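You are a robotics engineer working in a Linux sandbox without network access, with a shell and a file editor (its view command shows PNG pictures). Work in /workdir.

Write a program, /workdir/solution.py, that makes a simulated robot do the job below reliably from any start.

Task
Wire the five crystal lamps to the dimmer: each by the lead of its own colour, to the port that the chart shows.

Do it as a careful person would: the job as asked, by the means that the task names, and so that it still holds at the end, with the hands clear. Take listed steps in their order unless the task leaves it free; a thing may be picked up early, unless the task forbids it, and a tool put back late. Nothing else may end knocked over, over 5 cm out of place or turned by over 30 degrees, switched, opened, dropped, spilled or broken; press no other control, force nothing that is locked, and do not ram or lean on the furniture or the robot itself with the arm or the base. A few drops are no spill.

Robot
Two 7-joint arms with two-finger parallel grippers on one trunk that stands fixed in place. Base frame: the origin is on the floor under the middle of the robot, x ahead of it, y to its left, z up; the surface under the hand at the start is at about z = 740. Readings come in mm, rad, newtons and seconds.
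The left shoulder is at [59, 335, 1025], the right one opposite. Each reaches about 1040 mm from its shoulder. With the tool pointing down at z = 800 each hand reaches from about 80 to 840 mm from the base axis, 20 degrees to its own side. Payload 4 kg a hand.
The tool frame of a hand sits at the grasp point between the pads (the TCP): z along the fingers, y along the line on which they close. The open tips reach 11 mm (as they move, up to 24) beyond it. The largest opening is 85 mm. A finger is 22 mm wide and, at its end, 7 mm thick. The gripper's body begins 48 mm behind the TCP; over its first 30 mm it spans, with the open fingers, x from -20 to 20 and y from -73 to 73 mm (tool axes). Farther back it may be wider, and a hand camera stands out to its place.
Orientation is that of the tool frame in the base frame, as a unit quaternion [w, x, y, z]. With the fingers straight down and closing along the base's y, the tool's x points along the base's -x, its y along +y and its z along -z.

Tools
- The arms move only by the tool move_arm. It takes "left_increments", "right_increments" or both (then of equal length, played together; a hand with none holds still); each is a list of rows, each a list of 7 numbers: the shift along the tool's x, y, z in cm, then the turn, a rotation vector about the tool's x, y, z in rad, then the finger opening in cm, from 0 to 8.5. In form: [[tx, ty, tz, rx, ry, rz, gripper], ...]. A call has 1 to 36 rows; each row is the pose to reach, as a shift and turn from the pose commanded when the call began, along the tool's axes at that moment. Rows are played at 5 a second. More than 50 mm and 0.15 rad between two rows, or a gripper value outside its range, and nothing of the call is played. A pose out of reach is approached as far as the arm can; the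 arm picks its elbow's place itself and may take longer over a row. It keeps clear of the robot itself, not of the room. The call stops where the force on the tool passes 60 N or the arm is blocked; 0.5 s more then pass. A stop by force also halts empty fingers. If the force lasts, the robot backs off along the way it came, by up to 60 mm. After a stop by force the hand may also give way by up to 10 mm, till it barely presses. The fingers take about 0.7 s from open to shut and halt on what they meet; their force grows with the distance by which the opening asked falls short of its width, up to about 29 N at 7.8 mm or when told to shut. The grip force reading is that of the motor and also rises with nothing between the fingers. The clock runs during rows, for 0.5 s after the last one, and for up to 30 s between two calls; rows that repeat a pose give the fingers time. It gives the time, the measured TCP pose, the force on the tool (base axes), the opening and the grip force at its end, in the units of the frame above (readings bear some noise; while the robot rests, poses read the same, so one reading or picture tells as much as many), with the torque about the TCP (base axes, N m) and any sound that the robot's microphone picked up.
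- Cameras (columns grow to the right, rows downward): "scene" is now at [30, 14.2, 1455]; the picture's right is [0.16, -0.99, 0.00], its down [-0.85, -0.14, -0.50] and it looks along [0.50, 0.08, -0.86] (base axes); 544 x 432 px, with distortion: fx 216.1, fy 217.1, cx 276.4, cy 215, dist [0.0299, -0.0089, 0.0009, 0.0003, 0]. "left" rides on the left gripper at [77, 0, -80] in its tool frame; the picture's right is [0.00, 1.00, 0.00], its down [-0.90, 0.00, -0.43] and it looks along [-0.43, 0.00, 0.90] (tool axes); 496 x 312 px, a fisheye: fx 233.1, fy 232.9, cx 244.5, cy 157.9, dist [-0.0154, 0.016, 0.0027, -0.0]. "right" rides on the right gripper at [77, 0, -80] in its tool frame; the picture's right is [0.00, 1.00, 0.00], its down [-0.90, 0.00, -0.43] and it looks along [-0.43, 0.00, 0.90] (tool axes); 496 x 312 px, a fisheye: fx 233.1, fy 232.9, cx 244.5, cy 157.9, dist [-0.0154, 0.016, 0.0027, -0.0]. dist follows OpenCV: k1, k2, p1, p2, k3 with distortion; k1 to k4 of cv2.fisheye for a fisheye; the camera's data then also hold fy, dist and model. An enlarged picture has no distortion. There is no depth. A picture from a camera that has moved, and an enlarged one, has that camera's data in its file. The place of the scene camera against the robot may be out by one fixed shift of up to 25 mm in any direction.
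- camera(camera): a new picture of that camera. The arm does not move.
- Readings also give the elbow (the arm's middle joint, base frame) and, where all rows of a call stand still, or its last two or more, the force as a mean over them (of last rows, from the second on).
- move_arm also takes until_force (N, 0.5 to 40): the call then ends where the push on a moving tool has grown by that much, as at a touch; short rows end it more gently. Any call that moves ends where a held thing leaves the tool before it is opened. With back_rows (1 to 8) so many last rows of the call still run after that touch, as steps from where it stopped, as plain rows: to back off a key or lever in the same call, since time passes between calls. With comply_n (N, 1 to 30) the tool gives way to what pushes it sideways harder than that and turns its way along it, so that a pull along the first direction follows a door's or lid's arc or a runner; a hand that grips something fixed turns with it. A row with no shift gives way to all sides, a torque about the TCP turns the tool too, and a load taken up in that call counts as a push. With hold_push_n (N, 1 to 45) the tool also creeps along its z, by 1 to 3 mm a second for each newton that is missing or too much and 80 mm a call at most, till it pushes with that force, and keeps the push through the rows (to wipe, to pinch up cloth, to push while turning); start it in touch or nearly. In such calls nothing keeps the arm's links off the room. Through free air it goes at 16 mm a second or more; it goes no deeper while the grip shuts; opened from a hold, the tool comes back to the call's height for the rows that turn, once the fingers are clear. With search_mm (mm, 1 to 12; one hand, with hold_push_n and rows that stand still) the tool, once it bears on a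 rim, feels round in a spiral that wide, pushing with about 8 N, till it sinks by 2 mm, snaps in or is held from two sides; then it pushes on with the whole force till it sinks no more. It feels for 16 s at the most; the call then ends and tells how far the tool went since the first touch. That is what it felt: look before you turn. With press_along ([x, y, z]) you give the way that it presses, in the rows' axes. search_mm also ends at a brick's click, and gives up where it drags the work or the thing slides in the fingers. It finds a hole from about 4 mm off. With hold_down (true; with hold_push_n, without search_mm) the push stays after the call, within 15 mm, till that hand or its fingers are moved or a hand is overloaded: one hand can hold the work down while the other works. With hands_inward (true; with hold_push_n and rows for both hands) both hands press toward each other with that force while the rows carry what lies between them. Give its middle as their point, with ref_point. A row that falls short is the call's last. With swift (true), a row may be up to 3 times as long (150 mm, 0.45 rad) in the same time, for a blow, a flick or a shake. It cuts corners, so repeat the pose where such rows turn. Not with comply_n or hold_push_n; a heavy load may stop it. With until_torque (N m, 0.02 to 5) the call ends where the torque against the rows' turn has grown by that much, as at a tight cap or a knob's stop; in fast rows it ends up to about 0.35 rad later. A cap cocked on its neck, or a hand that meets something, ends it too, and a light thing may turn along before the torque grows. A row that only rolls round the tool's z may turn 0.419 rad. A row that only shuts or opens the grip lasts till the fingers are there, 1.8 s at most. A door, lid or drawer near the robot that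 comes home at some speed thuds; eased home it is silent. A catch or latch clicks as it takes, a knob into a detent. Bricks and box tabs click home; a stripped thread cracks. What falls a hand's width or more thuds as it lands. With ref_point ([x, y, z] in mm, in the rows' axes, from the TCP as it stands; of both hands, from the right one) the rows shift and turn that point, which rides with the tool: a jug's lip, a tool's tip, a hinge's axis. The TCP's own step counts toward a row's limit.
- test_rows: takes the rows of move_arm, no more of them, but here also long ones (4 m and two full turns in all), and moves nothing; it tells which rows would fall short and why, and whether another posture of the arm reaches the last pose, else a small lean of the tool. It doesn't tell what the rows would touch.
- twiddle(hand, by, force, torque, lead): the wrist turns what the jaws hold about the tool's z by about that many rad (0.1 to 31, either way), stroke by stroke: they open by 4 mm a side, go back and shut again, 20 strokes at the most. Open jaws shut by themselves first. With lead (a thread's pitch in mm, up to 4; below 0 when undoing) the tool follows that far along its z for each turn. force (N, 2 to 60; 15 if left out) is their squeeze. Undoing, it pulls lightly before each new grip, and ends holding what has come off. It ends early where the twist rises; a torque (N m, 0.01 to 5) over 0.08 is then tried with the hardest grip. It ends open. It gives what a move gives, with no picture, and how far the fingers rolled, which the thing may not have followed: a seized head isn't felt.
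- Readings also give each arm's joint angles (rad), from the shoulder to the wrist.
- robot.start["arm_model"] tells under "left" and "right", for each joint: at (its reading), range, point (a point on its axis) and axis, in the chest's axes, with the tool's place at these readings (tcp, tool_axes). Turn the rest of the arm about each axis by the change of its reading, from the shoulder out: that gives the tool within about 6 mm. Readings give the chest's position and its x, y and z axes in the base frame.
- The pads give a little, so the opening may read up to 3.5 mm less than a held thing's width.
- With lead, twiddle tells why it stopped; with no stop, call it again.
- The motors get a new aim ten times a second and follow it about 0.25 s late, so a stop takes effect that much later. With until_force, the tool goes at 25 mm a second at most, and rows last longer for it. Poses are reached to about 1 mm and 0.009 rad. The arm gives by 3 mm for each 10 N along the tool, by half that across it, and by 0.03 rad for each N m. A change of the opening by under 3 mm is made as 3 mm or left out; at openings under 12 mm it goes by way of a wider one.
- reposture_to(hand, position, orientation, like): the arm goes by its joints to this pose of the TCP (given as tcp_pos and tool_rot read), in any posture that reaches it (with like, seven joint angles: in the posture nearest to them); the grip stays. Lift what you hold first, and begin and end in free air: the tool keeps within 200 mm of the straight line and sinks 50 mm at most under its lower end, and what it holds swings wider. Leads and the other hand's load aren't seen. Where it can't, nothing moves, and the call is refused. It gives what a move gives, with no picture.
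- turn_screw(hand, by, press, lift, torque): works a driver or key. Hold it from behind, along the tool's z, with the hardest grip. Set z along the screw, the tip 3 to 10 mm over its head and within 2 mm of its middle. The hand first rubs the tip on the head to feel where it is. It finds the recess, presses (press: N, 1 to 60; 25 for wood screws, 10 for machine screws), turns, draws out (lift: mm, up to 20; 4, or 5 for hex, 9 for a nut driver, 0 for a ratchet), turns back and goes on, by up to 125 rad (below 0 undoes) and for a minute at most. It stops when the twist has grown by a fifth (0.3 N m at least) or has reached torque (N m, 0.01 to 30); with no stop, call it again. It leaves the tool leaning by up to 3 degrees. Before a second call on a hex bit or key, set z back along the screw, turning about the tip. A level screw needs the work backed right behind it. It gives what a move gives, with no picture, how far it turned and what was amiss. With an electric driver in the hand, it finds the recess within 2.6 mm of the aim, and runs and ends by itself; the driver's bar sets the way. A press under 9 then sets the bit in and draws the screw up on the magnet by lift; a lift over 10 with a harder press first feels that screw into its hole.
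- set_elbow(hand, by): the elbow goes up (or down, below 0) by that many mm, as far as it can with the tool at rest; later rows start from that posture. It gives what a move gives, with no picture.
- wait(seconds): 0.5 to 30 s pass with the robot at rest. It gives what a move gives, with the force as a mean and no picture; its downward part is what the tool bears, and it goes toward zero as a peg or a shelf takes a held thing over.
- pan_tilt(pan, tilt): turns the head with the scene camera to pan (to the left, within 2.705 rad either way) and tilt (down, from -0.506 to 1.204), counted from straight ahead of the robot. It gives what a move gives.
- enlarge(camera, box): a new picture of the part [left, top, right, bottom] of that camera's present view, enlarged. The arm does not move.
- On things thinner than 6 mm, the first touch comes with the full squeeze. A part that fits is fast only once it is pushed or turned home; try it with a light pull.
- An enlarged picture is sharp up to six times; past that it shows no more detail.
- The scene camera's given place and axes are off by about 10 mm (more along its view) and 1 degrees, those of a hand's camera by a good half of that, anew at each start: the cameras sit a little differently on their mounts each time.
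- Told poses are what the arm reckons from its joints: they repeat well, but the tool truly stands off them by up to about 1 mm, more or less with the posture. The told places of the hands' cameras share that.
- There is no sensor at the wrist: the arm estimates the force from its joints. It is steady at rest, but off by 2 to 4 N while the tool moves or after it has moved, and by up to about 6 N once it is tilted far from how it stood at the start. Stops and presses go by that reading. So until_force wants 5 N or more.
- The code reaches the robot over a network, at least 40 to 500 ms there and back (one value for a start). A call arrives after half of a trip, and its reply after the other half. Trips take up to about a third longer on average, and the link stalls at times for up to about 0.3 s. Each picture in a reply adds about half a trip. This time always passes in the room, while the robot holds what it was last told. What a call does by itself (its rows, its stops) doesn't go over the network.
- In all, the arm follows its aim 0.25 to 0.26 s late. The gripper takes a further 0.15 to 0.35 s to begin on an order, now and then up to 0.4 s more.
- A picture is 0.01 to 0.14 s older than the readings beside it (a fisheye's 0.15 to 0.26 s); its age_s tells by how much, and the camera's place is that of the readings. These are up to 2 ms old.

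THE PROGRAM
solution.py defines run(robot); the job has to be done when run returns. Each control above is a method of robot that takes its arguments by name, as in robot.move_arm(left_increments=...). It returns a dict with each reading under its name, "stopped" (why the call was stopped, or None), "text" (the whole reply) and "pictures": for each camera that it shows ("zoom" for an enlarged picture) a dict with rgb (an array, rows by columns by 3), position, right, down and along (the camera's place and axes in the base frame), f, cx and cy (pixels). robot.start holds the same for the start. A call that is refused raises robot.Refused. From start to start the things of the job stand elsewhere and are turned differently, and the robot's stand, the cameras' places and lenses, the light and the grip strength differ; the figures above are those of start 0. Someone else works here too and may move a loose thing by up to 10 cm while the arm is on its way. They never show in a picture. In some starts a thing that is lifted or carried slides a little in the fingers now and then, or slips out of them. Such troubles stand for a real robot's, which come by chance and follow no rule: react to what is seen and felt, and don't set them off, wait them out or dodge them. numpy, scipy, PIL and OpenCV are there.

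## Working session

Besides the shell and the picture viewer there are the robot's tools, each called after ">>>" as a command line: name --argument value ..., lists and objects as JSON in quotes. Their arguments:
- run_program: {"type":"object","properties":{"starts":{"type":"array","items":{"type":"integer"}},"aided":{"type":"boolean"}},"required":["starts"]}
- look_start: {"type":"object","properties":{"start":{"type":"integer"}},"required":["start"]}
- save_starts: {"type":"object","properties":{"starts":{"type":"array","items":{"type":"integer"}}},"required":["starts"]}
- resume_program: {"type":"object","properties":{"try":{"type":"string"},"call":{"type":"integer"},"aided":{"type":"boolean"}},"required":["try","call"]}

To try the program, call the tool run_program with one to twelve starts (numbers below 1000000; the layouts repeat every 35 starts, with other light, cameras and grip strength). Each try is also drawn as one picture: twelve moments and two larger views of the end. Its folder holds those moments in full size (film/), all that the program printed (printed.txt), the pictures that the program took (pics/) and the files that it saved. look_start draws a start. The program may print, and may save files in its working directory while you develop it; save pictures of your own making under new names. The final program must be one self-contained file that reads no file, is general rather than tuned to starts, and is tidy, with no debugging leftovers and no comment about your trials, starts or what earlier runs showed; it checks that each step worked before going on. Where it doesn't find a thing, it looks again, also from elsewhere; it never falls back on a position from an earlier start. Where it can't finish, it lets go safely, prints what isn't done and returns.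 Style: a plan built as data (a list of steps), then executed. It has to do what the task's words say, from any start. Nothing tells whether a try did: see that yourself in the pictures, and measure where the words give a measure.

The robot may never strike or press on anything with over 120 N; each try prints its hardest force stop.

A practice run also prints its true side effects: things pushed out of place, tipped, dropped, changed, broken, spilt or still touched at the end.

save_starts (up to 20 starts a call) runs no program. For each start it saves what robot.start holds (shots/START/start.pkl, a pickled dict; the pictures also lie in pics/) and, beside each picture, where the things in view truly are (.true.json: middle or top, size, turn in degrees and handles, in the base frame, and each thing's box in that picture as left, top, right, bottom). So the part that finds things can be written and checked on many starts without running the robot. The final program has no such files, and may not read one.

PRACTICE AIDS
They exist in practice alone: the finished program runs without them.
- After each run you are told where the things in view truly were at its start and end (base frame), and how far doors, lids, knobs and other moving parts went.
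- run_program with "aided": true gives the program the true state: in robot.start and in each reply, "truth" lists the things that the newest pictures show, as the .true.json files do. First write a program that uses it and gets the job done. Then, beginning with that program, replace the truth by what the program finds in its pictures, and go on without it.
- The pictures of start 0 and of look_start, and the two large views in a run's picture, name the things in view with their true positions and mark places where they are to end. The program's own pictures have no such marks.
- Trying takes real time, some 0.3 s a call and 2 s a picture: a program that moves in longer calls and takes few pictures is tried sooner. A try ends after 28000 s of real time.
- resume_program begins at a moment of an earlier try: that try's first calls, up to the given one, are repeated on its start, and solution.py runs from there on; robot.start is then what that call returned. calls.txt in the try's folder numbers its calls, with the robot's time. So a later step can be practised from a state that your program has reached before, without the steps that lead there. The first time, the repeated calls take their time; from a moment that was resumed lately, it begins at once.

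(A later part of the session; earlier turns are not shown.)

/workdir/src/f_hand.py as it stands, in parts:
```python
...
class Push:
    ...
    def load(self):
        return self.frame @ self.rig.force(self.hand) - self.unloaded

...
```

>>> run_program --starts '[2,3,6,0,1,5,9,10]' --aided true

```text
start 2: the program ran to its end; ended at 1206 s after 526 calls; force stops 0; side effects: none; picture: runs/035_start2/film.png
truly, at the start (base frame, mm): orange lead middle [448.0, 101.0, 745.0]; orange plug middle [560.0, 195.0, 747.0], turned -75.0 degrees; orange plug middle [593.0, 83.0, 747.0], turned -75.0 degrees; white lead middle [365.0, -216.0, 742.0]; white plug middle [452.0, -100.0, 747.0], turned -60.0 degrees; white plug middle [509.0, -200.0, 747.0], turned -60.0 degrees; purple lead middle [379.0, 17.0, 744.0]; purple plug middle [506.0, 90.0, 747.0], turned -81.0 degrees; purple plug middle [517.0, -24.0, 747.0], turned -83.0 degrees; blue lead middle [477.0, 424.0, 743.0]; blue plug middle [588.0, 518.0, 747.0], turned -73.0 degrees; blue plug middle [621.0, 407.0, 747.0], turned -73.0 degrees; green lead middle [440.0, 125.0, 743.0]; green plug middle [583.0, 152.0, 747.0], turned -103.0 degrees; green plug middle [557.0, 39.0, 747.0], turned -103.0 degrees; agate lamp middle [724.0, -210.0, 822.0], turned -90.0 degrees
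truly, at the end (base frame, mm): orange lead middle [595.0, 242.0, 761.0]; orange plug middle [698.0, 434.0, 770.0], turned -92.0 degrees; orange plug middle [648.0, 116.0, 769.0], turned -77.0 degrees; white lead middle [567.0, 85.0, 754.0]; white plug middle [664.0, 251.0, 770.0], turned -70.0 degrees; white plug middle [663.0, 46.0, 769.0], turned -75.0 degrees; purple lead middle [540.0, 1.0, 751.0]; purple plug middle [640.0, 151.0, 770.0], turned -76.0 degrees; purple plug middle [672.0, -101.0, 770.0], turned -94.0 degrees; blue lead middle [581.0, -19.0, 764.0]; blue plug middle [656.0, 81.0, 770.0], turned -76.0 degrees; blue plug middle [646.0, -209.0, 770.0], turned 90.0 degrees; green lead middle [545.0, -149.0, 753.0]; green plug middle [672.0, 11.0, 770.0], turned -76.0 degrees; green plug middle [635.0, -315.0, 770.0], turned -104.0 degrees; thumb nut middle [432.0, -535.0, 756.0], turned -90.0 degrees
Looking again: the fingers did not get down to the table
Looking again: the green plug does not sit cleanly in the fingers
Looking again: the fingers did not get down to the table
All five lamps are wired.
1199.5 526

start 3: the program ran to its end; ended at 1139 s after 551 calls; force stops 0; side effects: none; picture: runs/035_start3/film.png
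truly, at the start (base frame, mm): orange lead middle [347.0, 81.0, 743.0]; orange plug middle [477.0, 153.0, 747.0], turned -81.0 degrees; orange plug middle [482.0, 41.0, 747.0], turned -86.0 degrees; white lead middle [306.0, -366.0, 743.0]; white plug middle [451.0, -352.0, 747.0], turned -108.0 degrees; white plug middle [414.0, -463.0, 747.0], turned -108.0 degrees; purple lead middle [390.0, -74.0, 743.0]; purple plug middle [534.0, -87.0, 747.0], turned -118.0 degrees; purple plug middle [479.0, -189.0, 747.0], turned -118.0 degrees; blue lead middle [265.0, 173.0, 741.0]; blue plug middle [409.0, 181.0, 747.0], turned -110.0 degrees; blue plug middle [369.0, 72.0, 747.0], turned -111.0 degrees; green lead middle [307.0, -23.0, 744.0]; green plug middle [434.0, -14.0, 747.0], turned -112.0 degrees; green plug middle [430.0, -119.0, 747.0], turned -116.0 degrees; agate lamp middle [605.0, -360.0, 822.0], turned -92.0 degrees
truly, at the end (base frame, mm): orange lead middle [500.0, 131.0, 752.0]; orange plug middle [590.0, 296.0, 770.0], turned -111.0 degrees; orange plug middle [598.0, -36.0, 770.0], turned -78.0 degrees; white lead middle [533.0, 16.0, 771.0]; white plug middle [548.0, 131.0, 771.0], turned 85.0 degrees; white plug middle [617.0, -106.0, 770.0], turned -75.0 degrees; purple lead middle [461.0, -137.0, 751.0]; purple plug middle [588.0, -3.0, 769.0], turned -75.0 degrees; purple plug middle [575.0, -260.0, 770.0], turned -88.0 degrees; blue lead middle [455.0, -209.0, 752.0]; blue plug middle [607.0, -72.0, 769.0], turned -77.0 degrees; blue plug middle [524.0, -361.0, 769.0], turned -90.0 degrees; green lead middle [480.0, -278.0, 751.0]; green plug middle [626.0, -142.0, 769.0], turned -75.0 degrees; green plug middle [549.0, -458.0, 769.0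], turned -124.0 degrees; end ball middle [364.0, 500.0, 758.0], turned -90.0 degrees
Looking again: the fingers did not get down to the table
Looking again: the right hand was stopped: stopped in row 3 (right hand): the force on the tool changed by as much as was asked; the commanded pose now lies on the row's line, as far along as the tool got
All five lamps are wired.
1133.5 551

start 6: the program ran to its end; ended at 912 s after 435 calls; force stops 0; side effects: none; picture: runs/035_start6/film.png
truly, at the start (base frame, mm): orange lead middle [391.0, 216.0, 744.0]; orange plug middle [529.0, 182.0, 747.0], turned -131.0 degrees; orange plug middle [459.0, 82.0, 747.0], turned -128.0 degrees; white lead middle [318.0, -305.0, 742.0]; white plug middle [426.0, -207.0, 747.0], turned -72.0 degrees; white plug middle [462.0, -317.0, 747.0], turned -72.0 degrees; purple lead middle [423.0, -176.0, 743.0]; purple plug middle [564.0, -141.0, 747.0], turned -99.0 degrees; purple plug middle [545.0, -255.0, 747.0], turned -99.0 degrees; blue lead middle [418.0, 278.0, 743.0]; blue plug middle [544.0, 350.0, 747.0], turned -84.0 degrees; blue plug middle [558.0, 234.0, 747.0], turned -84.0 degrees; green lead middle [420.0, 50.0, 743.0]; green plug middle [557.0, 98.0, 747.0], turned -94.0 degrees; green plug middle [549.0, -17.0, 747.0], turned -94.0 degrees; amethyst lamp middle [673.0, -193.0, 827.0], turned -86.0 degrees
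truly, at the end (base frame, mm): orange lead middle [496.0, 155.0, 751.0]; orange plug middle [611.0, 317.0, 770.0], turned -73.0 degrees; orange plug middle [609.0, 13.0, 769.0], turned -90.0 degrees; white lead middle [488.0, 31.0, 752.0]; white plug middle [619.0, 144.0, 769.0], turned -80.0 degrees; white plug middle [612.0, -60.0, 770.0], turned -88.0 degrees; purple lead middle [479.0, -76.0, 752.0]; purple plug middle [609.0, 48.0, 770.0], turned -88.0 degrees; purple plug middle [592.0, -202.0, 769.0], turned -86.0 degrees; blue lead middle [525.0, -181.0, 756.0]; blue plug middle [611.0, -24.0, 770.0], turned -89.0 degrees; blue plug middle [667.0, -312.0, 770.0], turned -86.0 degrees; green lead middle [490.0, -246.0, 752.0]; green plug middle [613.0, -96.0, 770.0], turned -88.0 degrees; green plug middle [587.0, -416.0, 769.0], turned -103.0 degrees; end ball middle [414.0, 550.0, 758.0], turned -90.0 degrees
Looking again: the blue plug does not sit cleanly in the fingers
All five lamps are wired.
906.6 435

start 0: the program ran to its end; ended at 840 s after 460 calls; force stops 0; side effects: none; picture: runs/035_start0/film.png
truly, at the start (base frame, mm): orange lead middle [346.0, 239.0, 743.0]; orange plug middle [484.0, 248.0, 747.0], turned -111.0 degrees; orange plug middle [459.0, 140.0, 747.0], turned -109.0 degrees; white lead middle [374.0, -249.0, 743.0]; white plug middle [519.0, -234.0, 747.0], turned -108.0 degrees; white plug middle [483.0, -345.0, 747.0], turned -108.0 degrees; purple lead middle [319.0, -78.0, 742.0]; purple plug middle [429.0, 16.0, 747.0], turned -74.0 degrees; purple plug middle [462.0, -87.0, 747.0], turned -74.0 degrees; blue lead middle [398.0, 357.0, 744.0]; blue plug middle [539.0, 410.0, 747.0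], turned -91.0 degrees; blue plug middle [522.0, 296.0, 747.0], turned -90.0 degrees; green lead middle [408.0, -81.0, 743.0]; green plug middle [530.0, -2.0, 747.0], turned -81.0 degrees; green plug middle [548.0, -117.0, 747.0], turned -81.0 degrees; selenite lamp middle [659.0, 248.0, 840.0], turned -85.0 degrees
truly, at the end (base frame, mm): orange lead middle [497.0, 245.0, 752.0]; orange plug middle [615.0, 387.0, 770.0], turned -104.0 degrees; orange plug middle [596.0, 76.0, 769.0], turned -99.0 degrees; white lead middle [458.0, 120.0, 751.0]; white plug middle [577.0, 240.0, 770.0], turned -84.0 degrees; white plug middle [587.0, 4.0, 769.0], turned -97.0 degrees; purple lead middle [489.0, -5.0, 752.0]; purple plug middle [601.0, 111.0, 769.0], turned -97.0 degrees; purple plug middle [623.0, -129.0, 770.0], turned -101.0 degrees; blue lead middle [469.0, -96.0, 753.0]; blue plug middle [592.0, 40.0, 771.0], turned -98.0 degrees; blue plug middle [572.0, -252.0, 770.0], turned -95.0 degrees; green lead middle [503.0, -197.0, 752.0]; green plug middle [582.0, -32.0, 770.0], turned -97.0 degrees; green plug middle [627.0, -365.0, 770.0], turned -95.0 degrees; thumb nut middle [382.0, -585.0, 756.0], turned -90.0 degrees
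Looking again: the blue plug does not sit cleanly in the fingers
All five lamps are wired.
838.0 460

start 1: the program ran to its end; ended at 845 s after 431 calls; force stops 0; side effects: none; picture: runs/035_start1/film.png
truly, at the start (base frame, mm): orange lead middle [454.0, 234.0, 743.0]; orange plug middle [596.0, 264.0, 747.0], turned -102.0 degrees; orange plug middle [573.0, 151.0, 747.0], turned -102.0 degrees; white lead middle [515.0, -126.0, 743.0]; white plug middle [659.0, -142.0, 747.0], turned -120.0 degrees; white plug middle [602.0, -242.0, 747.0], turned -120.0 degrees; purple lead middle [457.0, -86.0, 743.0]; purple plug middle [542.0, 34.0, 747.0], turned -62.0 degrees; purple plug middle [602.0, -72.0, 747.0], turned -61.0 degrees; blue lead middle [535.0, 441.0, 743.0]; blue plug middle [680.0, 444.0, 747.0], turned -112.0 degrees; blue plug middle [636.0, 336.0, 747.0], turned -112.0 degrees; green lead middle [485.0, 36.0, 743.0]; green plug middle [626.0, 92.0, 747.0], turned -89.0 degrees; green plug middle [609.0, -27.0, 747.0], turned -89.0 degrees; selenite lamp middle [755.0, 190.0, 840.0], turned -94.0 degrees
truly, at the end (base frame, mm): orange lead middle [649.0, 235.0, 752.0]; orange plug middle [813.0, 356.0, 770.0], turned -84.0 degrees; orange plug middle [707.0, 71.0, 769.0], turned -102.0 degrees; white lead middle [607.0, 40.0, 762.0]; white plug middle [674.0, 194.0, 770.0], turned -90.0 degrees; white plug middle [695.0, 0.0, 770.0], turned -100.0 degrees; purple lead middle [629.0, -1.0, 759.0]; purple plug middle [714.0, 106.0, 769.0], turned -99.0 degrees; purple plug middle [735.0, -141.0, 770.0], turned -96.0 degrees; blue lead middle [579.0, -100.0, 758.0]; blue plug middle [702.0, 35.0, 770.0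], turned -101.0 degrees; blue plug middle [681.0, -258.0, 770.0], turned -89.0 degrees; green lead middle [627.0, -140.0, 763.0]; green plug middle [688.0, -35.0, 769.0], turned -102.0 degrees; green plug middle [689.0, -356.0, 770.0], turned -113.0 degrees; thumb nut middle [482.0, -585.0, 756.0], turned -90.0 degrees
All five lamps are wired.
841.6 431

start 5: the program ran to its end; ended at 996 s after 542 calls; force stops 0; side effects: none; picture: runs/035_start5/film.png
truly, at the start (base frame, mm): orange lead middle [424.0, 101.0, 743.0]; orange plug middle [492.0, 228.0, 747.0], turned -51.0 degrees; orange plug middle [566.0, 139.0, 747.0], turned -51.0 degrees; white lead middle [384.0, -353.0, 742.0]; white plug middle [485.0, -248.0, 747.0], turned -67.0 degrees; white plug middle [529.0, -355.0, 747.0], turned -67.0 degrees; purple lead middle [501.0, -102.0, 743.0]; purple plug middle [646.0, -97.0, 747.0], turned -111.0 degrees; purple plug middle [604.0, -205.0, 747.0], turned -111.0 degrees; blue lead middle [460.0, 463.0, 743.0]; blue plug middle [605.0, 454.0, 747.0], turned -117.0 degrees; blue plug middle [552.0, 350.0, 747.0], turned -117.0 degrees; green lead middle [430.0, 69.0, 743.0]; green plug middle [601.0, 67.0, 747.0], turned -108.0 degrees; green plug middle [498.0, -34.0, 747.0], turned -105.0 degrees; selenite lamp middle [713.0, 223.0, 840.0], turned -81.0 degrees
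truly, at the end (base frame, mm): orange lead middle [591.0, 247.0, 751.0]; orange plug middle [739.0, 384.0, 770.0], turned -98.0 degrees; orange plug middle [649.0, 74.0, 769.0], turned -94.0 degrees; white lead middle [526.0, 68.0, 754.0]; white plug middle [632.0, 210.0, 770.0], turned -79.0 degrees; white plug middle [647.0, 2.0, 769.0], turned -92.0 degrees; purple lead middle [552.0, -40.0, 751.0]; purple plug middle [652.0, 109.0, 769.0], turned -92.0 degrees; purple plug middle [683.0, -139.0, 769.0], turned -84.0 degrees; blue lead middle [532.0, -110.0, 755.0]; blue plug middle [649.0, 38.0, 771.0], turned -93.0 degrees; blue plug middle [641.0, -260.0, 770.0], turned -88.0 degrees; green lead middle [553.0, -178.0, 751.0]; green plug middle [646.0, -34.0, 770.0], turned -92.0 degrees; green plug middle [665.0, -362.0, 770.0], turned -126.0 degrees; thumb nut middle [431.0, -585.0, 756.0], turned -90.0 degrees
Looking again: the green plug does not sit cleanly in the fingers
All five lamps are wired.
993.6 542

start 9: the program ran to its end; ended at 1020 s after 454 calls; force stops 0; side effects: none; picture: runs/035_start9/film.png
truly, at the start (base frame, mm): orange lead middle [484.0, 201.0, 743.0]; orange plug middle [602.0, 285.0, 747.0], turned -78.0 degrees; orange plug middle [627.0, 172.0, 747.0], turned -78.0 degrees; white lead middle [521.0, -374.0, 743.0]; white plug middle [598.0, -250.0, 747.0], turned -55.0 degrees; white plug middle [664.0, -346.0, 747.0], turned -55.0 degrees; purple lead middle [520.0, -132.0, 743.0]; purple plug middle [647.0, -61.0, 747.0], turned -84.0 degrees; purple plug middle [659.0, -176.0, 747.0], turned -84.0 degrees; blue lead middle [532.0, 407.0, 743.0]; blue plug middle [661.0, 473.0,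 747.0], turned -86.0 degrees; blue plug middle [668.0, 357.0, 747.0], turned -86.0 degrees; green lead middle [526.0, 20.0, 743.0]; green plug middle [654.0, 89.0, 747.0], turned -85.0 degrees; green plug middle [664.0, -26.0, 747.0], turned -85.0 degrees; selenite lamp middle [782.0, 286.0, 840.0], turned -86.0 degrees
truly, at the end (base frame, mm): orange lead middle [637.0, 231.0, 756.0]; orange plug middle [707.0, 439.0, 770.0], turned -75.0 degrees; orange plug middle [716.0, 115.0, 769.0], turned -85.0 degrees; white lead middle [588.0, 153.0, 753.0]; white plug middle [701.0, 279.0, 770.0], turned -85.0 degrees; white plug middle [721.0, 44.0, 770.0], turned -86.0 degrees; purple lead middle [604.0, 17.0, 750.0]; purple plug middle [715.0, 152.0, 769.0], turned -86.0 degrees; purple plug middle [736.0, -92.0, 770.0], turned -84.0 degrees; blue lead middle [636.0, -13.0, 763.0]; blue plug middle [719.0, 80.0, 770.0], turned -86.0 degrees; blue plug middle [695.0, -203.0, 770.0], turned 86.0 degrees; green lead middle [612.0, -151.0, 752.0]; green plug middle [724.0, 8.0, 769.0], turned -85.0 degrees; green plug middle [718.0, -314.0, 770.0], turned -95.0 degrees; thumb nut middle [481.0, -535.0, 756.0], turned -90.0 degrees
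All five lamps are wired.
1013.8 454

start 10: the program ran to its end; ended at 874 s after 466 calls; force stops 0; side effects: none; picture: runs/035_start10/film.png
truly, at the start (base frame, mm): orange lead middle [414.0, 161.0, 743.0]; orange plug middle [531.0, 246.0, 747.0], turned -77.0 degrees; orange plug middle [556.0, 133.0, 747.0], turned -77.0 degrees; white lead middle [461.0, -188.0, 743.0]; white plug middle [596.0, -136.0, 747.0], turned -92.0 degrees; white plug middle [592.0, -252.0, 747.0], turned -92.0 degrees; purple lead middle [438.0, -127.0, 743.0]; purple plug middle [579.0, -90.0, 747.0], turned -98.0 degrees; purple plug middle [562.0, -204.0, 747.0], turned -99.0 degrees; blue lead middle [416.0, 336.0, 743.0]; blue plug middle [542.0, 408.0, 747.0], turned -84.0 degrees; blue plug middle [554.0, 293.0, 747.0], turned -84.0 degrees; green lead middle [449.0, 0.0, 743.0]; green plug middle [574.0, 73.0, 747.0], turned -83.0 degrees; green plug middle [588.0, -42.0, 747.0], turned -83.0 degrees; selenite lamp middle [719.0, 247.0, 840.0], turned -78.0 degrees
truly, at the end (base frame, mm): orange lead middle [555.0, 208.0, 751.0]; orange plug middle [673.0, 371.0, 770.0], turned -76.0 degrees; orange plug middle [660.0, 64.0, 769.0], turned -88.0 degrees; white lead middle [532.0, 88.0, 751.0]; white plug middle [643.0, 231.0, 770.0], turned -78.0 degrees; white plug middle [664.0, -7.0, 769.0], turned -87.0 degrees; purple lead middle [554.0, -59.0, 755.0]; purple plug middle [659.0, 100.0, 770.0], turned -86.0 degrees; purple plug middle [650.0, -129.0, 770.0], turned -96.0 degrees; blue lead middle [542.0, -116.0, 755.0]; blue plug middle [662.0, 28.0, 771.0], turned -86.0 degrees; blue plug middle [654.0, -251.0, 770.0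], turned -95.0 degrees; green lead middle [569.0, -176.0, 755.0]; green plug middle [665.0, -43.0, 769.0], turned -88.0 degrees; green plug middle [672.0, -364.0, 770.0], turned -105.0 degrees; thumb nut middle [431.0, -585.0, 756.0], turned -90.0 degrees
Looking again: the fingers did not get down to the table
All five lamps are wired.
871.3 466
```

```bash
cd /workdir; python3 sm.py 035 bad; ls runs/035_start5
```

```text
== 035_start0 13 moves; peaks 12 9 11 19 10 11 15 13 16 14
c120 s44 or (459,140|-18) l0.1 !NOHOLE (605.4,38.5,770.0|-7.8) [[605.4 38.6  H =>2 11N
c222 s67 wh (464,-172|-77) r0.1 !NOHOLE (605.0,38.1,770.0|-8.2) [[606.3 38.5  H =>4 11N
c298 s83 gr (547,-118|10) fill0.81 opt[162.5,145.2,70] !DRAW green (547,-118|10) 48 <l0,cord,y0> (500,-126|8) (430,-126|-0) cord 0.000 l0.1,cord w3.2
c389 s107 bl (422,177|95) opt[104.8,14,70] l0.1,light p-4.0 re(448,109|22) l0.1 sh-8.8 l0.1 p-6.9 sh11.6 !blue plug does not sit cleanly in fingers
c412 s114 bl (421,93|65) l0.1 !NOHOLE (606.3,37.7,770.0|-8.5) [] H =>3 14N
c460 t838 !END []
== 035_start1 12 moves; peaks 20 17 13 14 14 13 12 12 18 17
c119 s43 pu (601,-72|29) opt[125.5,14,70] r0.1,light re(577,-15|0) !lay_down right row 5 (right hand); commanded r0.1 =>L 13N
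c155 s51 pu (588,-17|1) l0.1 !NOHOLE (711.5,32.8,770.0|-10.1) [[707.0 -2.9 H =>1 14N
c300 s85 wh (596,-238|-73) r0.1 !NOHOLE (714.9,32.9,770.0|-10.1) [[713.7 31.8 H =>4 12N
c383 s105 bl (567,129|78) l0.1 !NOHOLE (714.5,32.5,770.0|-10.1) [] H =>3 17N
c431 t842 !END []
== 035_start2 17 moves; peaks 14 17 14 8 17 14 14 14 15 21
c214 s65 wh (513,-145|-78) r0.1 !NOHOLE (671.0,84.5,770.0|13.0) [[670.9 85.6  H =>4 14N
c248 s73 gr (561,117|-71) fill0.78 !DRAW green (561,117|-71) 141 <l0,cord,y0> (464,226|-19) (327,326|-36) cord 0.000 l0.1,cord w2.7
c266 s78 gr (541,212|-44) fill0.79 opt[293.2,183.5,70] !DRAW green (541,212|-44) 73 <l0,cord,y0> (482,269|-50) (377,235|-16) cord 0.000 l0.1,cord w3.2
c282 s83 gr (456,217|-8) opt[36.2,14,70] r0.1,light re(452,265|0) !high [-1.2 2.3 5.8] [-3.1 1.5 8.1] None !fingers did not get down to table
c334 s96 gr (455,100|98) opt[89.5,14,70] r0.17,light,y-0.4 sh-2.8 re(608,73|0) r0.17 p8.0 sh-4.6 r0.17 sh12.0 !green plug does not sit cleanly in fingers
c357 s103 gr (584,65|44) opt[50,14,70] r0.1,light p8.0 re(620,-10|0) r0.1 !NOHOLE (670.5,85.2,770.0|13.0) [[671.0 85.7  H =>5 14N
c419 s117 bl (590,513|72) l0.1 !NOHOLE (670.8,85.1,770.0|13.0) [] !NOTHELD =>3 15N
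c456 s125 bl (599,51|-74) opt[83.2,64.8,70] !high [0.70 -0.95 3.2] [0.10 2.3 4.2] None !fingers did not get down to table
c526 t1200 !END []
== 035_start3 15 moves; peaks 13 17 16 16 9 12 12 15 19 12
c120 s44 pu (477,-188|-26) opt[99.5,77.8,70] !DRAW purple (477,-188|-26) 40 <l0,cord,y0> (446,-172|-26) (396,-172|-0) cord 0.000 l0.1,cord w2.8
c138 s49 pu (439,-180|-12) r0.1 !NOHOLE (588.5,-257.0,770.0|1.1) [] =>L 16N
c236 s71 bl (381,75|93) opt[94.2,14,70] l0.1,light re(423,10|0) l0.1 sh11.6 l0.1 p-3.4 sh11.2 !NOHOLE (605.7,-73.3,770.0|16.8) [[617.0 -106 H =>3 12N FAIL l0.1 sh7.8 l0.1 !AG- l0.1 !AG- l0.1 sh-4.6 l0.1 !AG+
c336 s86 or (503,-27|23) fill0.75 opt[151.2,100.2,70] !DRAW orange (503,-27|23) 87 <l0,cord,y0> (402,-63|12) (298,-29|-18) cord 0.000 l0.1,cord w3.2
c421 s105 wh (451,-353|-19) opt[252.2,28.2,70] r0.1,light w14.4 p-5.7 re(484,-296|-17) !lay_down right row 1 (right hand); commanded !high [-1.9 0.66 4.6] [1.8 -0.60 5.3] stopped !fingers did not get down to table
c438 s110 wh (452,-354|-22) opt[251.2,64,70] r0.1,light p-5.2 spot(424,-416|-22) !lay_down right row 1 (right hand); commanded !right row 3 (right hand); commanded pose now
c491 s122 wh (458,-350|-37) fill0.68 opt[282,486.8,70] !DRAW white (458,-350|-37) 229 <l0,cord,y0> (355,-237|-79) (355,-27|-90) cord 0.000 l0.1,cord w3.2
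c551 t1134 !END []
== 035_start5 16 moves; peaks 11 19 14 5 17 15 17 17 6 15
c101 s42 pu (604,-106|-7) l0.1 H =>1 19N FAIL l0.1 !AG+
c154 s50 or !MOVED dimmer (667.0,35.1,770.0|-0.1) (661.2, (565,139|38) l0.1 !NOHOLE (661.2,39.4,770.0|-2.9) [[660.8 38.7  !NOTHELD =>2 14N
c248 s72 wh (514,-189|-78) r0.1 !NOHOLE (661.2,38.4,770.0|-4.0) [[656.3 -32.9 H =>4 15N
c328 s89 gr (561,121|92) opt[176,14,70] l0.1,light p6.9 sh7.0 spot(514,75|22) !lay_down left row 4 (left hand); commanded p
c359 s99 gr (580,-22|32) fill0.84 opt[152,31.2,70] r0.1,light p13.2 re(598,-80|0) !lay_down right row 4 (right hand); commanded r0.1 p12.6 sh-3.4 !green plug does not sit cleanly in fingers
c380 s105 gr (580,-30|21) fill0.66 opt[153.8,271.8,70] !DRAW green (580,-30|21) 195 <r0,cord,y3> (478,-154|67) (413,-353|72) cord 0.000 r0.1,cord,y3.1 w2.8
c396 s110 gr (496,-188|61) opt[50,14,70] r0.1,light p8.6 re(550,-176|0) r0.1 p7.4 !NOHOLE (660.3,39.4,770.0|-3.3) [[660.8 38.6  H =>5 17N
c483 s131 bl (492,145|84) opt[78,14,70] l0.1,light re(515,98|51) l0.1 !NOHOLE (661.3,38.4,770.0|-2.6) [] H =>3 15N
c542 t994 !END []
== 035_start6 12 moves; peaks 8 19 11 17 8 17 7 18 15 15
c58 s30 or (459,82|-37) opt[3,14,70] l0.1 !NOHOLE (619.9,-22.9,770.0|1.1) [[620.2 49.5  H =>2 8N
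c148 s52 wh (449,-257|-89) r0.1 !NOHOLE (621.4,-22.4,770.0|1.1) [[621.0 -94.9 H =>4 17N
c368 s102 bl (502,106|92) opt[117,14,70] l0.1,light p6.3 re(571,86|22) l0.1 p13.2 !blue plug does not sit cleanly in fingers
c387 s108 bl (547,74|55) l0.1 p13.2 !NOHOLE (621.7,-21.9,770.0|0.4) [] H =>3 15N
c435 t907 !END []
== 035_start9 14 moves; peaks 15 9 9 10 17 22 15 12 10 14
c82 s36 pu (647,-59|1) l0.1 !NOTHELD =>1 9N
c115 s43 or (626,172|12) l0.1 !NOHOLE (727.5,84.0,770.0|2.0) [[727.9 83.5 7 !NOTHELD =>2 9N
c261 s77 bl (664,471|56) l0.1 !NOHOLE (728.4,83.8,770.0|1.6) [[733.8 45.3 7 H =>3 15N
c342 s97 wh (598,-250|34) fill0.81 opt[183.2,175.2,70] !DRAW white (598,-250|34) 45 <r0,cord,y0> (568,-269|31) (518,-269|0) cord 0.000 r0.1,cord w2.9
c400 s114 wh (548,-140|-87) opt[117.5,14,70] r0.1,light re(500,-50|-51) r0.1 !NOHOLE (730.9,81.7,770.0|4.0) [] H =>4 14N
c454 t1014 !END []
== 035_start10 13 moves; peaks 18 19 14 8 20 13 17 12 18 11
c87 s37 gr (575,44|73) r0.1,y-0.4 !NOTHELD =>5 19N
c124 s44 or (557,132|12) l0.1 !NOHOLE (678.0,28.0,770.0|2.3) [[670.4 99.8 7 H =>2 14N
c297 s82 pu (579,-88|-12) fill0.80 opt[129.5,162.5,70] !DRAW purple (579,-88|-12) 240 <l0,cord,y3> (555,-135|-166) (365,-135|-131) cord 0.000 l0.1,cord,y3.1 w2.4 !lay_down left row 1 (left hand); commanded p
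c314 s87 pu (580,-88|-12) fill0.80 opt[135.5,174.5,170] !high [-0.86 -1.0 3.7] [-0.20 1.4 4.9] None !fingers did not get down to table
c408 s111 bl (533,184|89) opt[55.8,14,70] l0.1,light re(578,124|-22) l0.1 sh6.4 l0.1 sh7.2 !NOHOLE (676.7,28.4,770.0|3.3) [] H =>3 11N
c466 t871 !END []
calls.txt
film
film.png
log.txt
pics
printed.txt
s001_tiles_scene.pkl
s002_tiles_scene.pkl
s003_tiles_scene.pkl
s004_study_chart_scene.pkl
s005_calibrate_left.pkl
s006_calibrate_left.pkl
s007_calibrate_left.pkl
s008_calibrate_left.pkl
s009_calibrate_left.pkl
s010_calibrate_left.pkl
s011_calibrate_left.pkl
s012_calibrate_left.pkl
s013_calibrate_left.pkl
s014_calibrate_right.pkl
s015_calibrate_right.pkl
s016_calibrate_right.pkl
s017_calibrate_right.pkl
s018_calibrate_right.pkl
s019_calibrate_right.pkl
s020_calibrate_right.pkl
s021_calibrate_right.pkl
s022_calibrate_right.pkl
s023_measure_socket_left.pkl
s024_measure_socket_right.pkl
s025_tiles_scene.pkl
s026_tiles_scene.pkl
s027_tiles_scene.pkl
s028_tiles_scene.pkl
s029_tiles_scene.pkl
s030_tiles_scene.pkl
s031_tiles_scene.pkl
s032_tiles_scene.pkl
s033_tiles_scene.pkl
s034_hover_right.pkl
s035_check_hold_right.pkl
s036_measure_socket_right.pkl
s037_check_hold_right.pkl
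s038_tiles_scene.pkl
s039_tiles_scene.pkl
s040_tiles_scene.pkl
s041_hover_left.pkl
s042_check_hold_left.pkl
s043_tiles_scene.pkl
s044_tiles_scene.pkl
s045_tiles_scene.pkl
s046_hover_left.pkl
s047_check_hold_left.pkl
s048_measure_socket_left.pkl
s049_check_hold_left.pkl
s050_check_hold_left.pkl
s051_tiles_scene.pkl
s052_tiles_scene.pkl
s053_tiles_scene.pkl
s054_hover_left.pkl
s055_check_hold_left.pkl
s056_measure_socket_left.pkl
s057_measure_socket_left.pkl
s058_check_hold_left.pkl
s059_tiles_scene.pkl
s060_tiles_scene.pkl
s061_tiles_scene.pkl
s062_hover_left.pkl
s063_check_hold_left.pkl
s064_measure_socket_left.pkl
s065_check_hold_left.pkl
s066_tiles_scene.pkl
s067_tiles_scene.pkl
s068_tiles_scene.pkl
s069_hover_left.pkl
s070_check_hold_left.pkl
s071_measure_socket_left.pkl
s072_check_hold_left.pkl
s073_tiles_scene.pkl
s074_tiles_scene.pkl
s075_tiles_scene.pkl
s076_hover_right.pkl
s077_check_hold_right.pkl
s078_measure_socket_right.pkl
s079_measure_socket_right.pkl
s080_check_hold_right.pkl
s081_tiles_scene.pkl
s082_tiles_scene.pkl
s083_tiles_scene.pkl
s084_hover_right.pkl
s085_check_hold_right.pkl
s086_check_hold_right.pkl
s087_check_hold_right.pkl
s088_measure_socket_right.pkl
s089_check_hold_right.pkl
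s090_tiles_scene.pkl
s091_tiles_scene.pkl
s092_tiles_scene.pkl
s093_hover_left.pkl
s094_check_hold_left.pkl
s095_tiles_scene.pkl
s096_tiles_scene.pkl
s097_tiles_scene.pkl
s098_hover_left.pkl
s099_check_hold_left.pkl
s100_tiles_scene.pkl
s101_tiles_scene.pkl
s102_tiles_scene.pkl
s103_hover_right.pkl
s104_check_hold_right.pkl
s105_check_hold_right.pkl
s106_tiles_scene.pkl
s107_tiles_scene.pkl
s108_tiles_scene.pkl
s109_hover_right.pkl
s110_hover_right.pkl
s111_tiles_scene.pkl
s112_tiles_scene.pkl
s113_tiles_scene.pkl
s114_hover_right.pkl
s115_check_hold_right.pkl
s116_check_hold_right.pkl
s117_measure_socket_right.pkl
s118_measure_socket_right.pkl
s119_check_hold_right.pkl
s120_tiles_scene.pkl
s121_tiles_scene.pkl
s122_tiles_scene.pkl
s123_hover_left.pkl
s124_check_hold_left.pkl
s125_tiles_scene.pkl
s126_tiles_scene.pkl
s127_tiles_scene.pkl
s128_hover_right.pkl
s129_check_hold_right.pkl
s130_measure_socket_right.pkl
s131_check_hold_right.pkl
s132_tiles_scene.pkl
s133_tiles_scene.pkl
s134_tiles_scene.pkl
s135_hover_left.pkl
s136_check_hold_left.pkl
s137_check_hold_left.pkl
s138_measure_socket_left.pkl
s139_measure_socket_left.pkl
s140_check_hold_left.pkl
s141_tiles_scene.pkl
s142_tiles_scene.pkl
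s143_tiles_scene.pkl
s144_tiles_scene.pkl
s145_tiles_scene.pkl
s146_tiles_scene.pkl
s147_tiles_scene.pkl
s148_tiles_scene.pkl
s149_tiles_scene.pkl
solution.py
state_101.gz
state_154.gz
state_190.gz
state_216.gz
state_248.gz
state_285.gz
state_328.gz
state_344.gz
state_359.gz
state_380.gz
state_396.gz
state_440.gz
state_455.gz
state_483.gz
state_58.gz
state_86.gz
```

View /workdir/runs/035_start5/film.png

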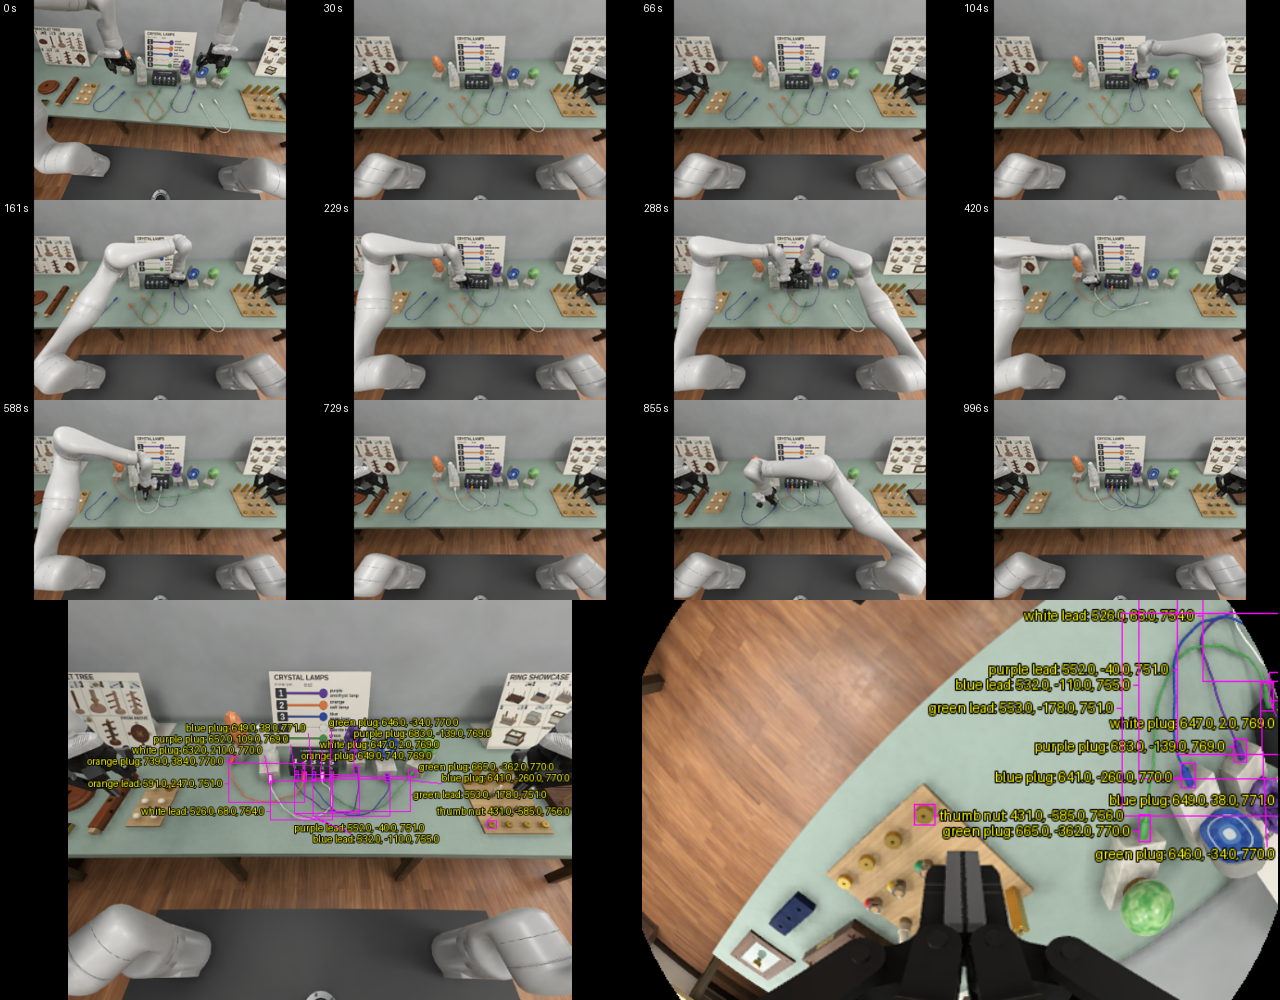

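```bash
cd /workdir; for s in 5 3 1; do echo == $s; grep -E "survey|head \[" runs/035_start$s/log.txt | cut -c1-400; grep -n -E "hole 3|RESULT.*lamp" runs/035_start$s/log.txt | cut -c1-220; done; python3 - <<'E'
import pickle,glob
for s in (5,3):
    fs=sorted(glob.glob(f'/workdir/runs/035_start{s}/s*_tiles_scene.pkl'))
    for f in fs[:3]+fs[-3:]:
        d=pickle.load(open(f,'rb'))
        print(s,f[-24:],[(t['name'],[round(x) for x in t['centre']],round(t['yaw'])) for t in d['truth'] if 'lamp' in t['name'] or 'dimmer' in t['name']])
E
```

```text
== 5
c7 s3 t6 survey (662.0,43.0,770.0|-0.0) purple:(706.0,-130.0,770.0|5.7) orange:(761.0,388.0,770.0|-9.2) blue:(664.0,-252.0,770.0|3.4) white:(657.0,220.0,770.0|9.2) green:(684.0,-364.0,770.0|-35.5)
c55 s27 t66 head [2.8 14.9 -4.9 0.008 0.003 0.001] purple:(698.0,-137.2,770.0|5.7) orange:(754.4,382.9,770.0|-9.5) blue:(655.0,-258.2,770.0|3.4) white:(648.0,213.8,770.0|9.2) green:(675.3,-371.1,770.0|-35.5)
4:c48 s23 t58   hole 3 [2.0 2.5 0.000] [-9.2 -9.5] [T [[salt lamp [819.0 370.0 835.0] -10.0]]]
5:c51 s24 t64   hole 3 [0.18 0.25 0.000] [-35.5 -35.5] [T [[onyx lamp [730.0 -410.0 809.0] -36.0]]]
14:c70 s36 t88   hole 3 [-0.92 0.36 0.000] [5.7 6.8] [T [[agate lamp [721.0 -256.0 822.0] 3.0]]]
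28:c85 s37 t106   RESULT the purple lead in its lamp right True depth 3.2 stuck True roll 0
111:c204 s64 t336   hole 3 [0.20 -0.43 0.000] [-9.5 -9.9] [T [[salt lamp [819.0 370.0 835.0] -10.0]]]
121:c215 s65 t351   RESULT the orange lead in its lamp left True depth 0.68 stuck True roll 0
129:c230 s71 t398   hole 3 [-0.08 -0.87 0.000] [9.2 8.8] [T [[selenite lamp [713.0 223.0 840.0] 9.0]]]
145:c247 s72 t418   RESULT the white lead in its lamp left True depth 3.7 stuck True roll 0
186:c311 s88 t547   hole 3 [0.035 1.2 0.000] [-35.5 -35.5] [T [[agate lamp [721.0 -256.0 822.0] 3.0]]]
201:c327 s89 t567   RESULT the green lead in its lamp right True depth 0.24 stuck True roll 0
280:c469 s130 t882   hole 3 [-0.013 -0.11 0.000] [3.4 3.8] [T [[agate lamp [721.0 -256.0 822.0] 3.0]]]
292:c482 s131 t899   RESULT the blue lead in its lamp right True depth 3.2 stuck True roll 0
305:c506 s139 t945   hole 3 [3.0 -1.4 0.000] [-2.6 -2.6] [T [[lamp dimmer [719.0 35.0 774.0] -2.0]]]
== 3
c7 s3 t7 survey (589.7,-38.4,770.0|15.3) purple:(576.7,-221.4,770.0|2.3) orange:(579.7,322.6,770.0|-20.6) blue:(529.7,-320.4,770.0|-1.1) white:(550.7,166.6,770.0|5.7) green:(551.7,-426.4,770.0|-33.2)
c55 s27 t84 head [28.7 -7.2 -5.8 0.004 0.005 0.004] purple:(588.5,-257.0,770.0|1.1) orange:(594.6,293.6,770.0|-21.7) blue:(540.5,-358.0,770.0|-1.1) white:(564.5,136.0,770.0|4.6) green:(562.7,-467.4,770.0|-32.9)
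4:c48 s23 t75   hole 3 [-0.016 6.0 0.000] [-20.6 -21.7] [T [[salt lamp [655.0 268.0 835.0] -22.0]]]
5:c51 s24 t81   hole 3 [2.0 -6.3 0.000] [-33.2 -32.9] [T [[onyx lamp [617.0 -503.0 809.0] -33.0]]]
14:c70 s36 t121   hole 3 [-0.19 0.22 0.000] [-32.9 -33.2] [T [[agate lamp [605.0 -360.0 822.0] -2.0]]]
26:c83 s37 t141   RESULT the green lead in its lamp right True depth -0.08 stuck True roll 0
69:c154 s56 t316   hole 3 [-0.17 -0.76 0.000] [1.1 1.5] [T [[agate lamp [605.0 -360.0 822.0] -2.0]]]
84:c170 s57 t340   RESULT the purple lead in its lamp right True depth 5.0 stuck True roll -0.20
120:c223 s70 t469   hole 3 [-0.66 -0.13 0.000] [-1.1 -1.5] [T [[agate lamp [605.0 -360.0 822.0] -2.0]]]
131:c235 s71 t489   RESULT the blue lead in its lamp right True depth 0.58 stuck True roll 0
146:c263 s80 t548   hole 3 [2.2 0.75 0.000] [16.8 15.7] [T [[lamp dimmer [661.0 -57.0 774.0] 16.0]]]
247:c403 s104 t808   hole 3 [0.37 -0.18 0.000] [-21.7 -21.7] [T [[salt lamp [655.0 268.0 835.0] -22.0]]]
263:c420 s105 t833   RESULT the orange lead in its lamp left True depth 14.0 stuck True roll 0
324:c523 s133 t1093   hole 3 [-0.77 0.28 0.000] [4.6 4.9] [T [[selenite lamp [629.0 142.0 840.0] 5.0]]]
339:c539 s134 t1117   RESULT the white lead in its lamp right True depth 3.0 stuck True roll 0
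== 1
c7 s3 t6 survey (706.5,55.7,770.0|-9.9) purple:(746.5,-119.3,770.0|-4.6) orange:(823.5,379.7,770.0|6.9) blue:(694.5,-234.3,770.0|2.3) white:(684.5,216.7,770.0|-3.4) green:(700.5,-339.3,770.0|-18.3)
c53 s26 t70 head [28.9 -4.2 -1.2 -0.001 -0.006 0.004] purple:(751.0,-142.6,770.0|-4.6) orange:(830.2,359.3,770.0|6.2) blue:(697.0,-258.6,770.0|2.3) white:(690.0,194.4,770.0|-3.4) green:(703.1,-362.8,770.0|-18.7)
4:c46 s22 t61   hole 3 [2.6 2.7 0.000] [6.9 6.2] [T [[salt lamp [894.0 363.0 835.0] 6.0]]]
5:c49 s23 t67   hole 3 [-1.8 -0.77 0.000] [-18.3 -18.7] [T [[onyx lamp [765.0 -384.0 809.0] -19.0]]]
14:c68 s35 t103   hole 3 [-0.06 0.07 0.000] [-18.7 -18.3] [T [[agate lamp [762.0 -256.0 822.0] 2.0]]]
29:c84 s36 t125   RESULT the green lead in its lamp right True depth 3.0 stuck True roll 0
65:c141 s50 t243   hole 3 [-0.38 -0.27 0.000] [-4.6 -5.3] [T [[amethyst lamp [815.0 -148.0 827.0] -5.0]]]
77:c154 s51 t262   RESULT the purple lead in its lamp right True depth -1.7 stuck True roll 0
139:c243 s72 t446   hole 3 [-0.61 -0.44 0.000] [6.2 5.8] [T [[salt lamp [894.0 363.0 835.0] 6.0]]]
150:c255 s73 t464   RESULT the orange lead in its lamp left True depth -0.62 stuck True roll -0.20
165:c285 s84 t543   hole 3 [0.36 0.45 0.000] [-3.4 -3.8] [T [[selenite lamp [755.0 190.0 840.0] -4.0]]]
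178:c299 s85 t563   RESULT the white lead in its lamp left True depth 2.1 stuck True roll 0
221:c367 s104 t734   hole 3 [-0.08 0.51 0.000] [2.3 1.6] [T [[agate lamp [762.0 -256.0 822.0] 2.0]]]
235:c382 s105 t755   RESULT the blue lead in its lamp right True depth -0.68 stuck True roll 0
245:c399 s112 t795   hole 3 [-0.046 0.53 0.000] [-10.1 -10.5] [T [[lamp dimmer [768.0 23.0 774.0] -10.0]]]
5 rt5/s001_tiles_scene.pkl []
5 rt5/s002_tiles_scene.pkl []
5 rt5/s003_tiles_scene.pkl []
5 rt5/s147_tiles_scene.pkl []
5 rt5/s148_tiles_scene.pkl []
5 rt5/s149_tiles_scene.pkl []
3 rt3/s001_tiles_scene.pkl []
3 rt3/s002_tiles_scene.pkl []
3 rt3/s003_tiles_scene.pkl []
3 rt3/s141_tiles_scene.pkl []
3 rt3/s142_tiles_scene.pkl []
3 rt3/s143_tiles_scene.pkl []
```

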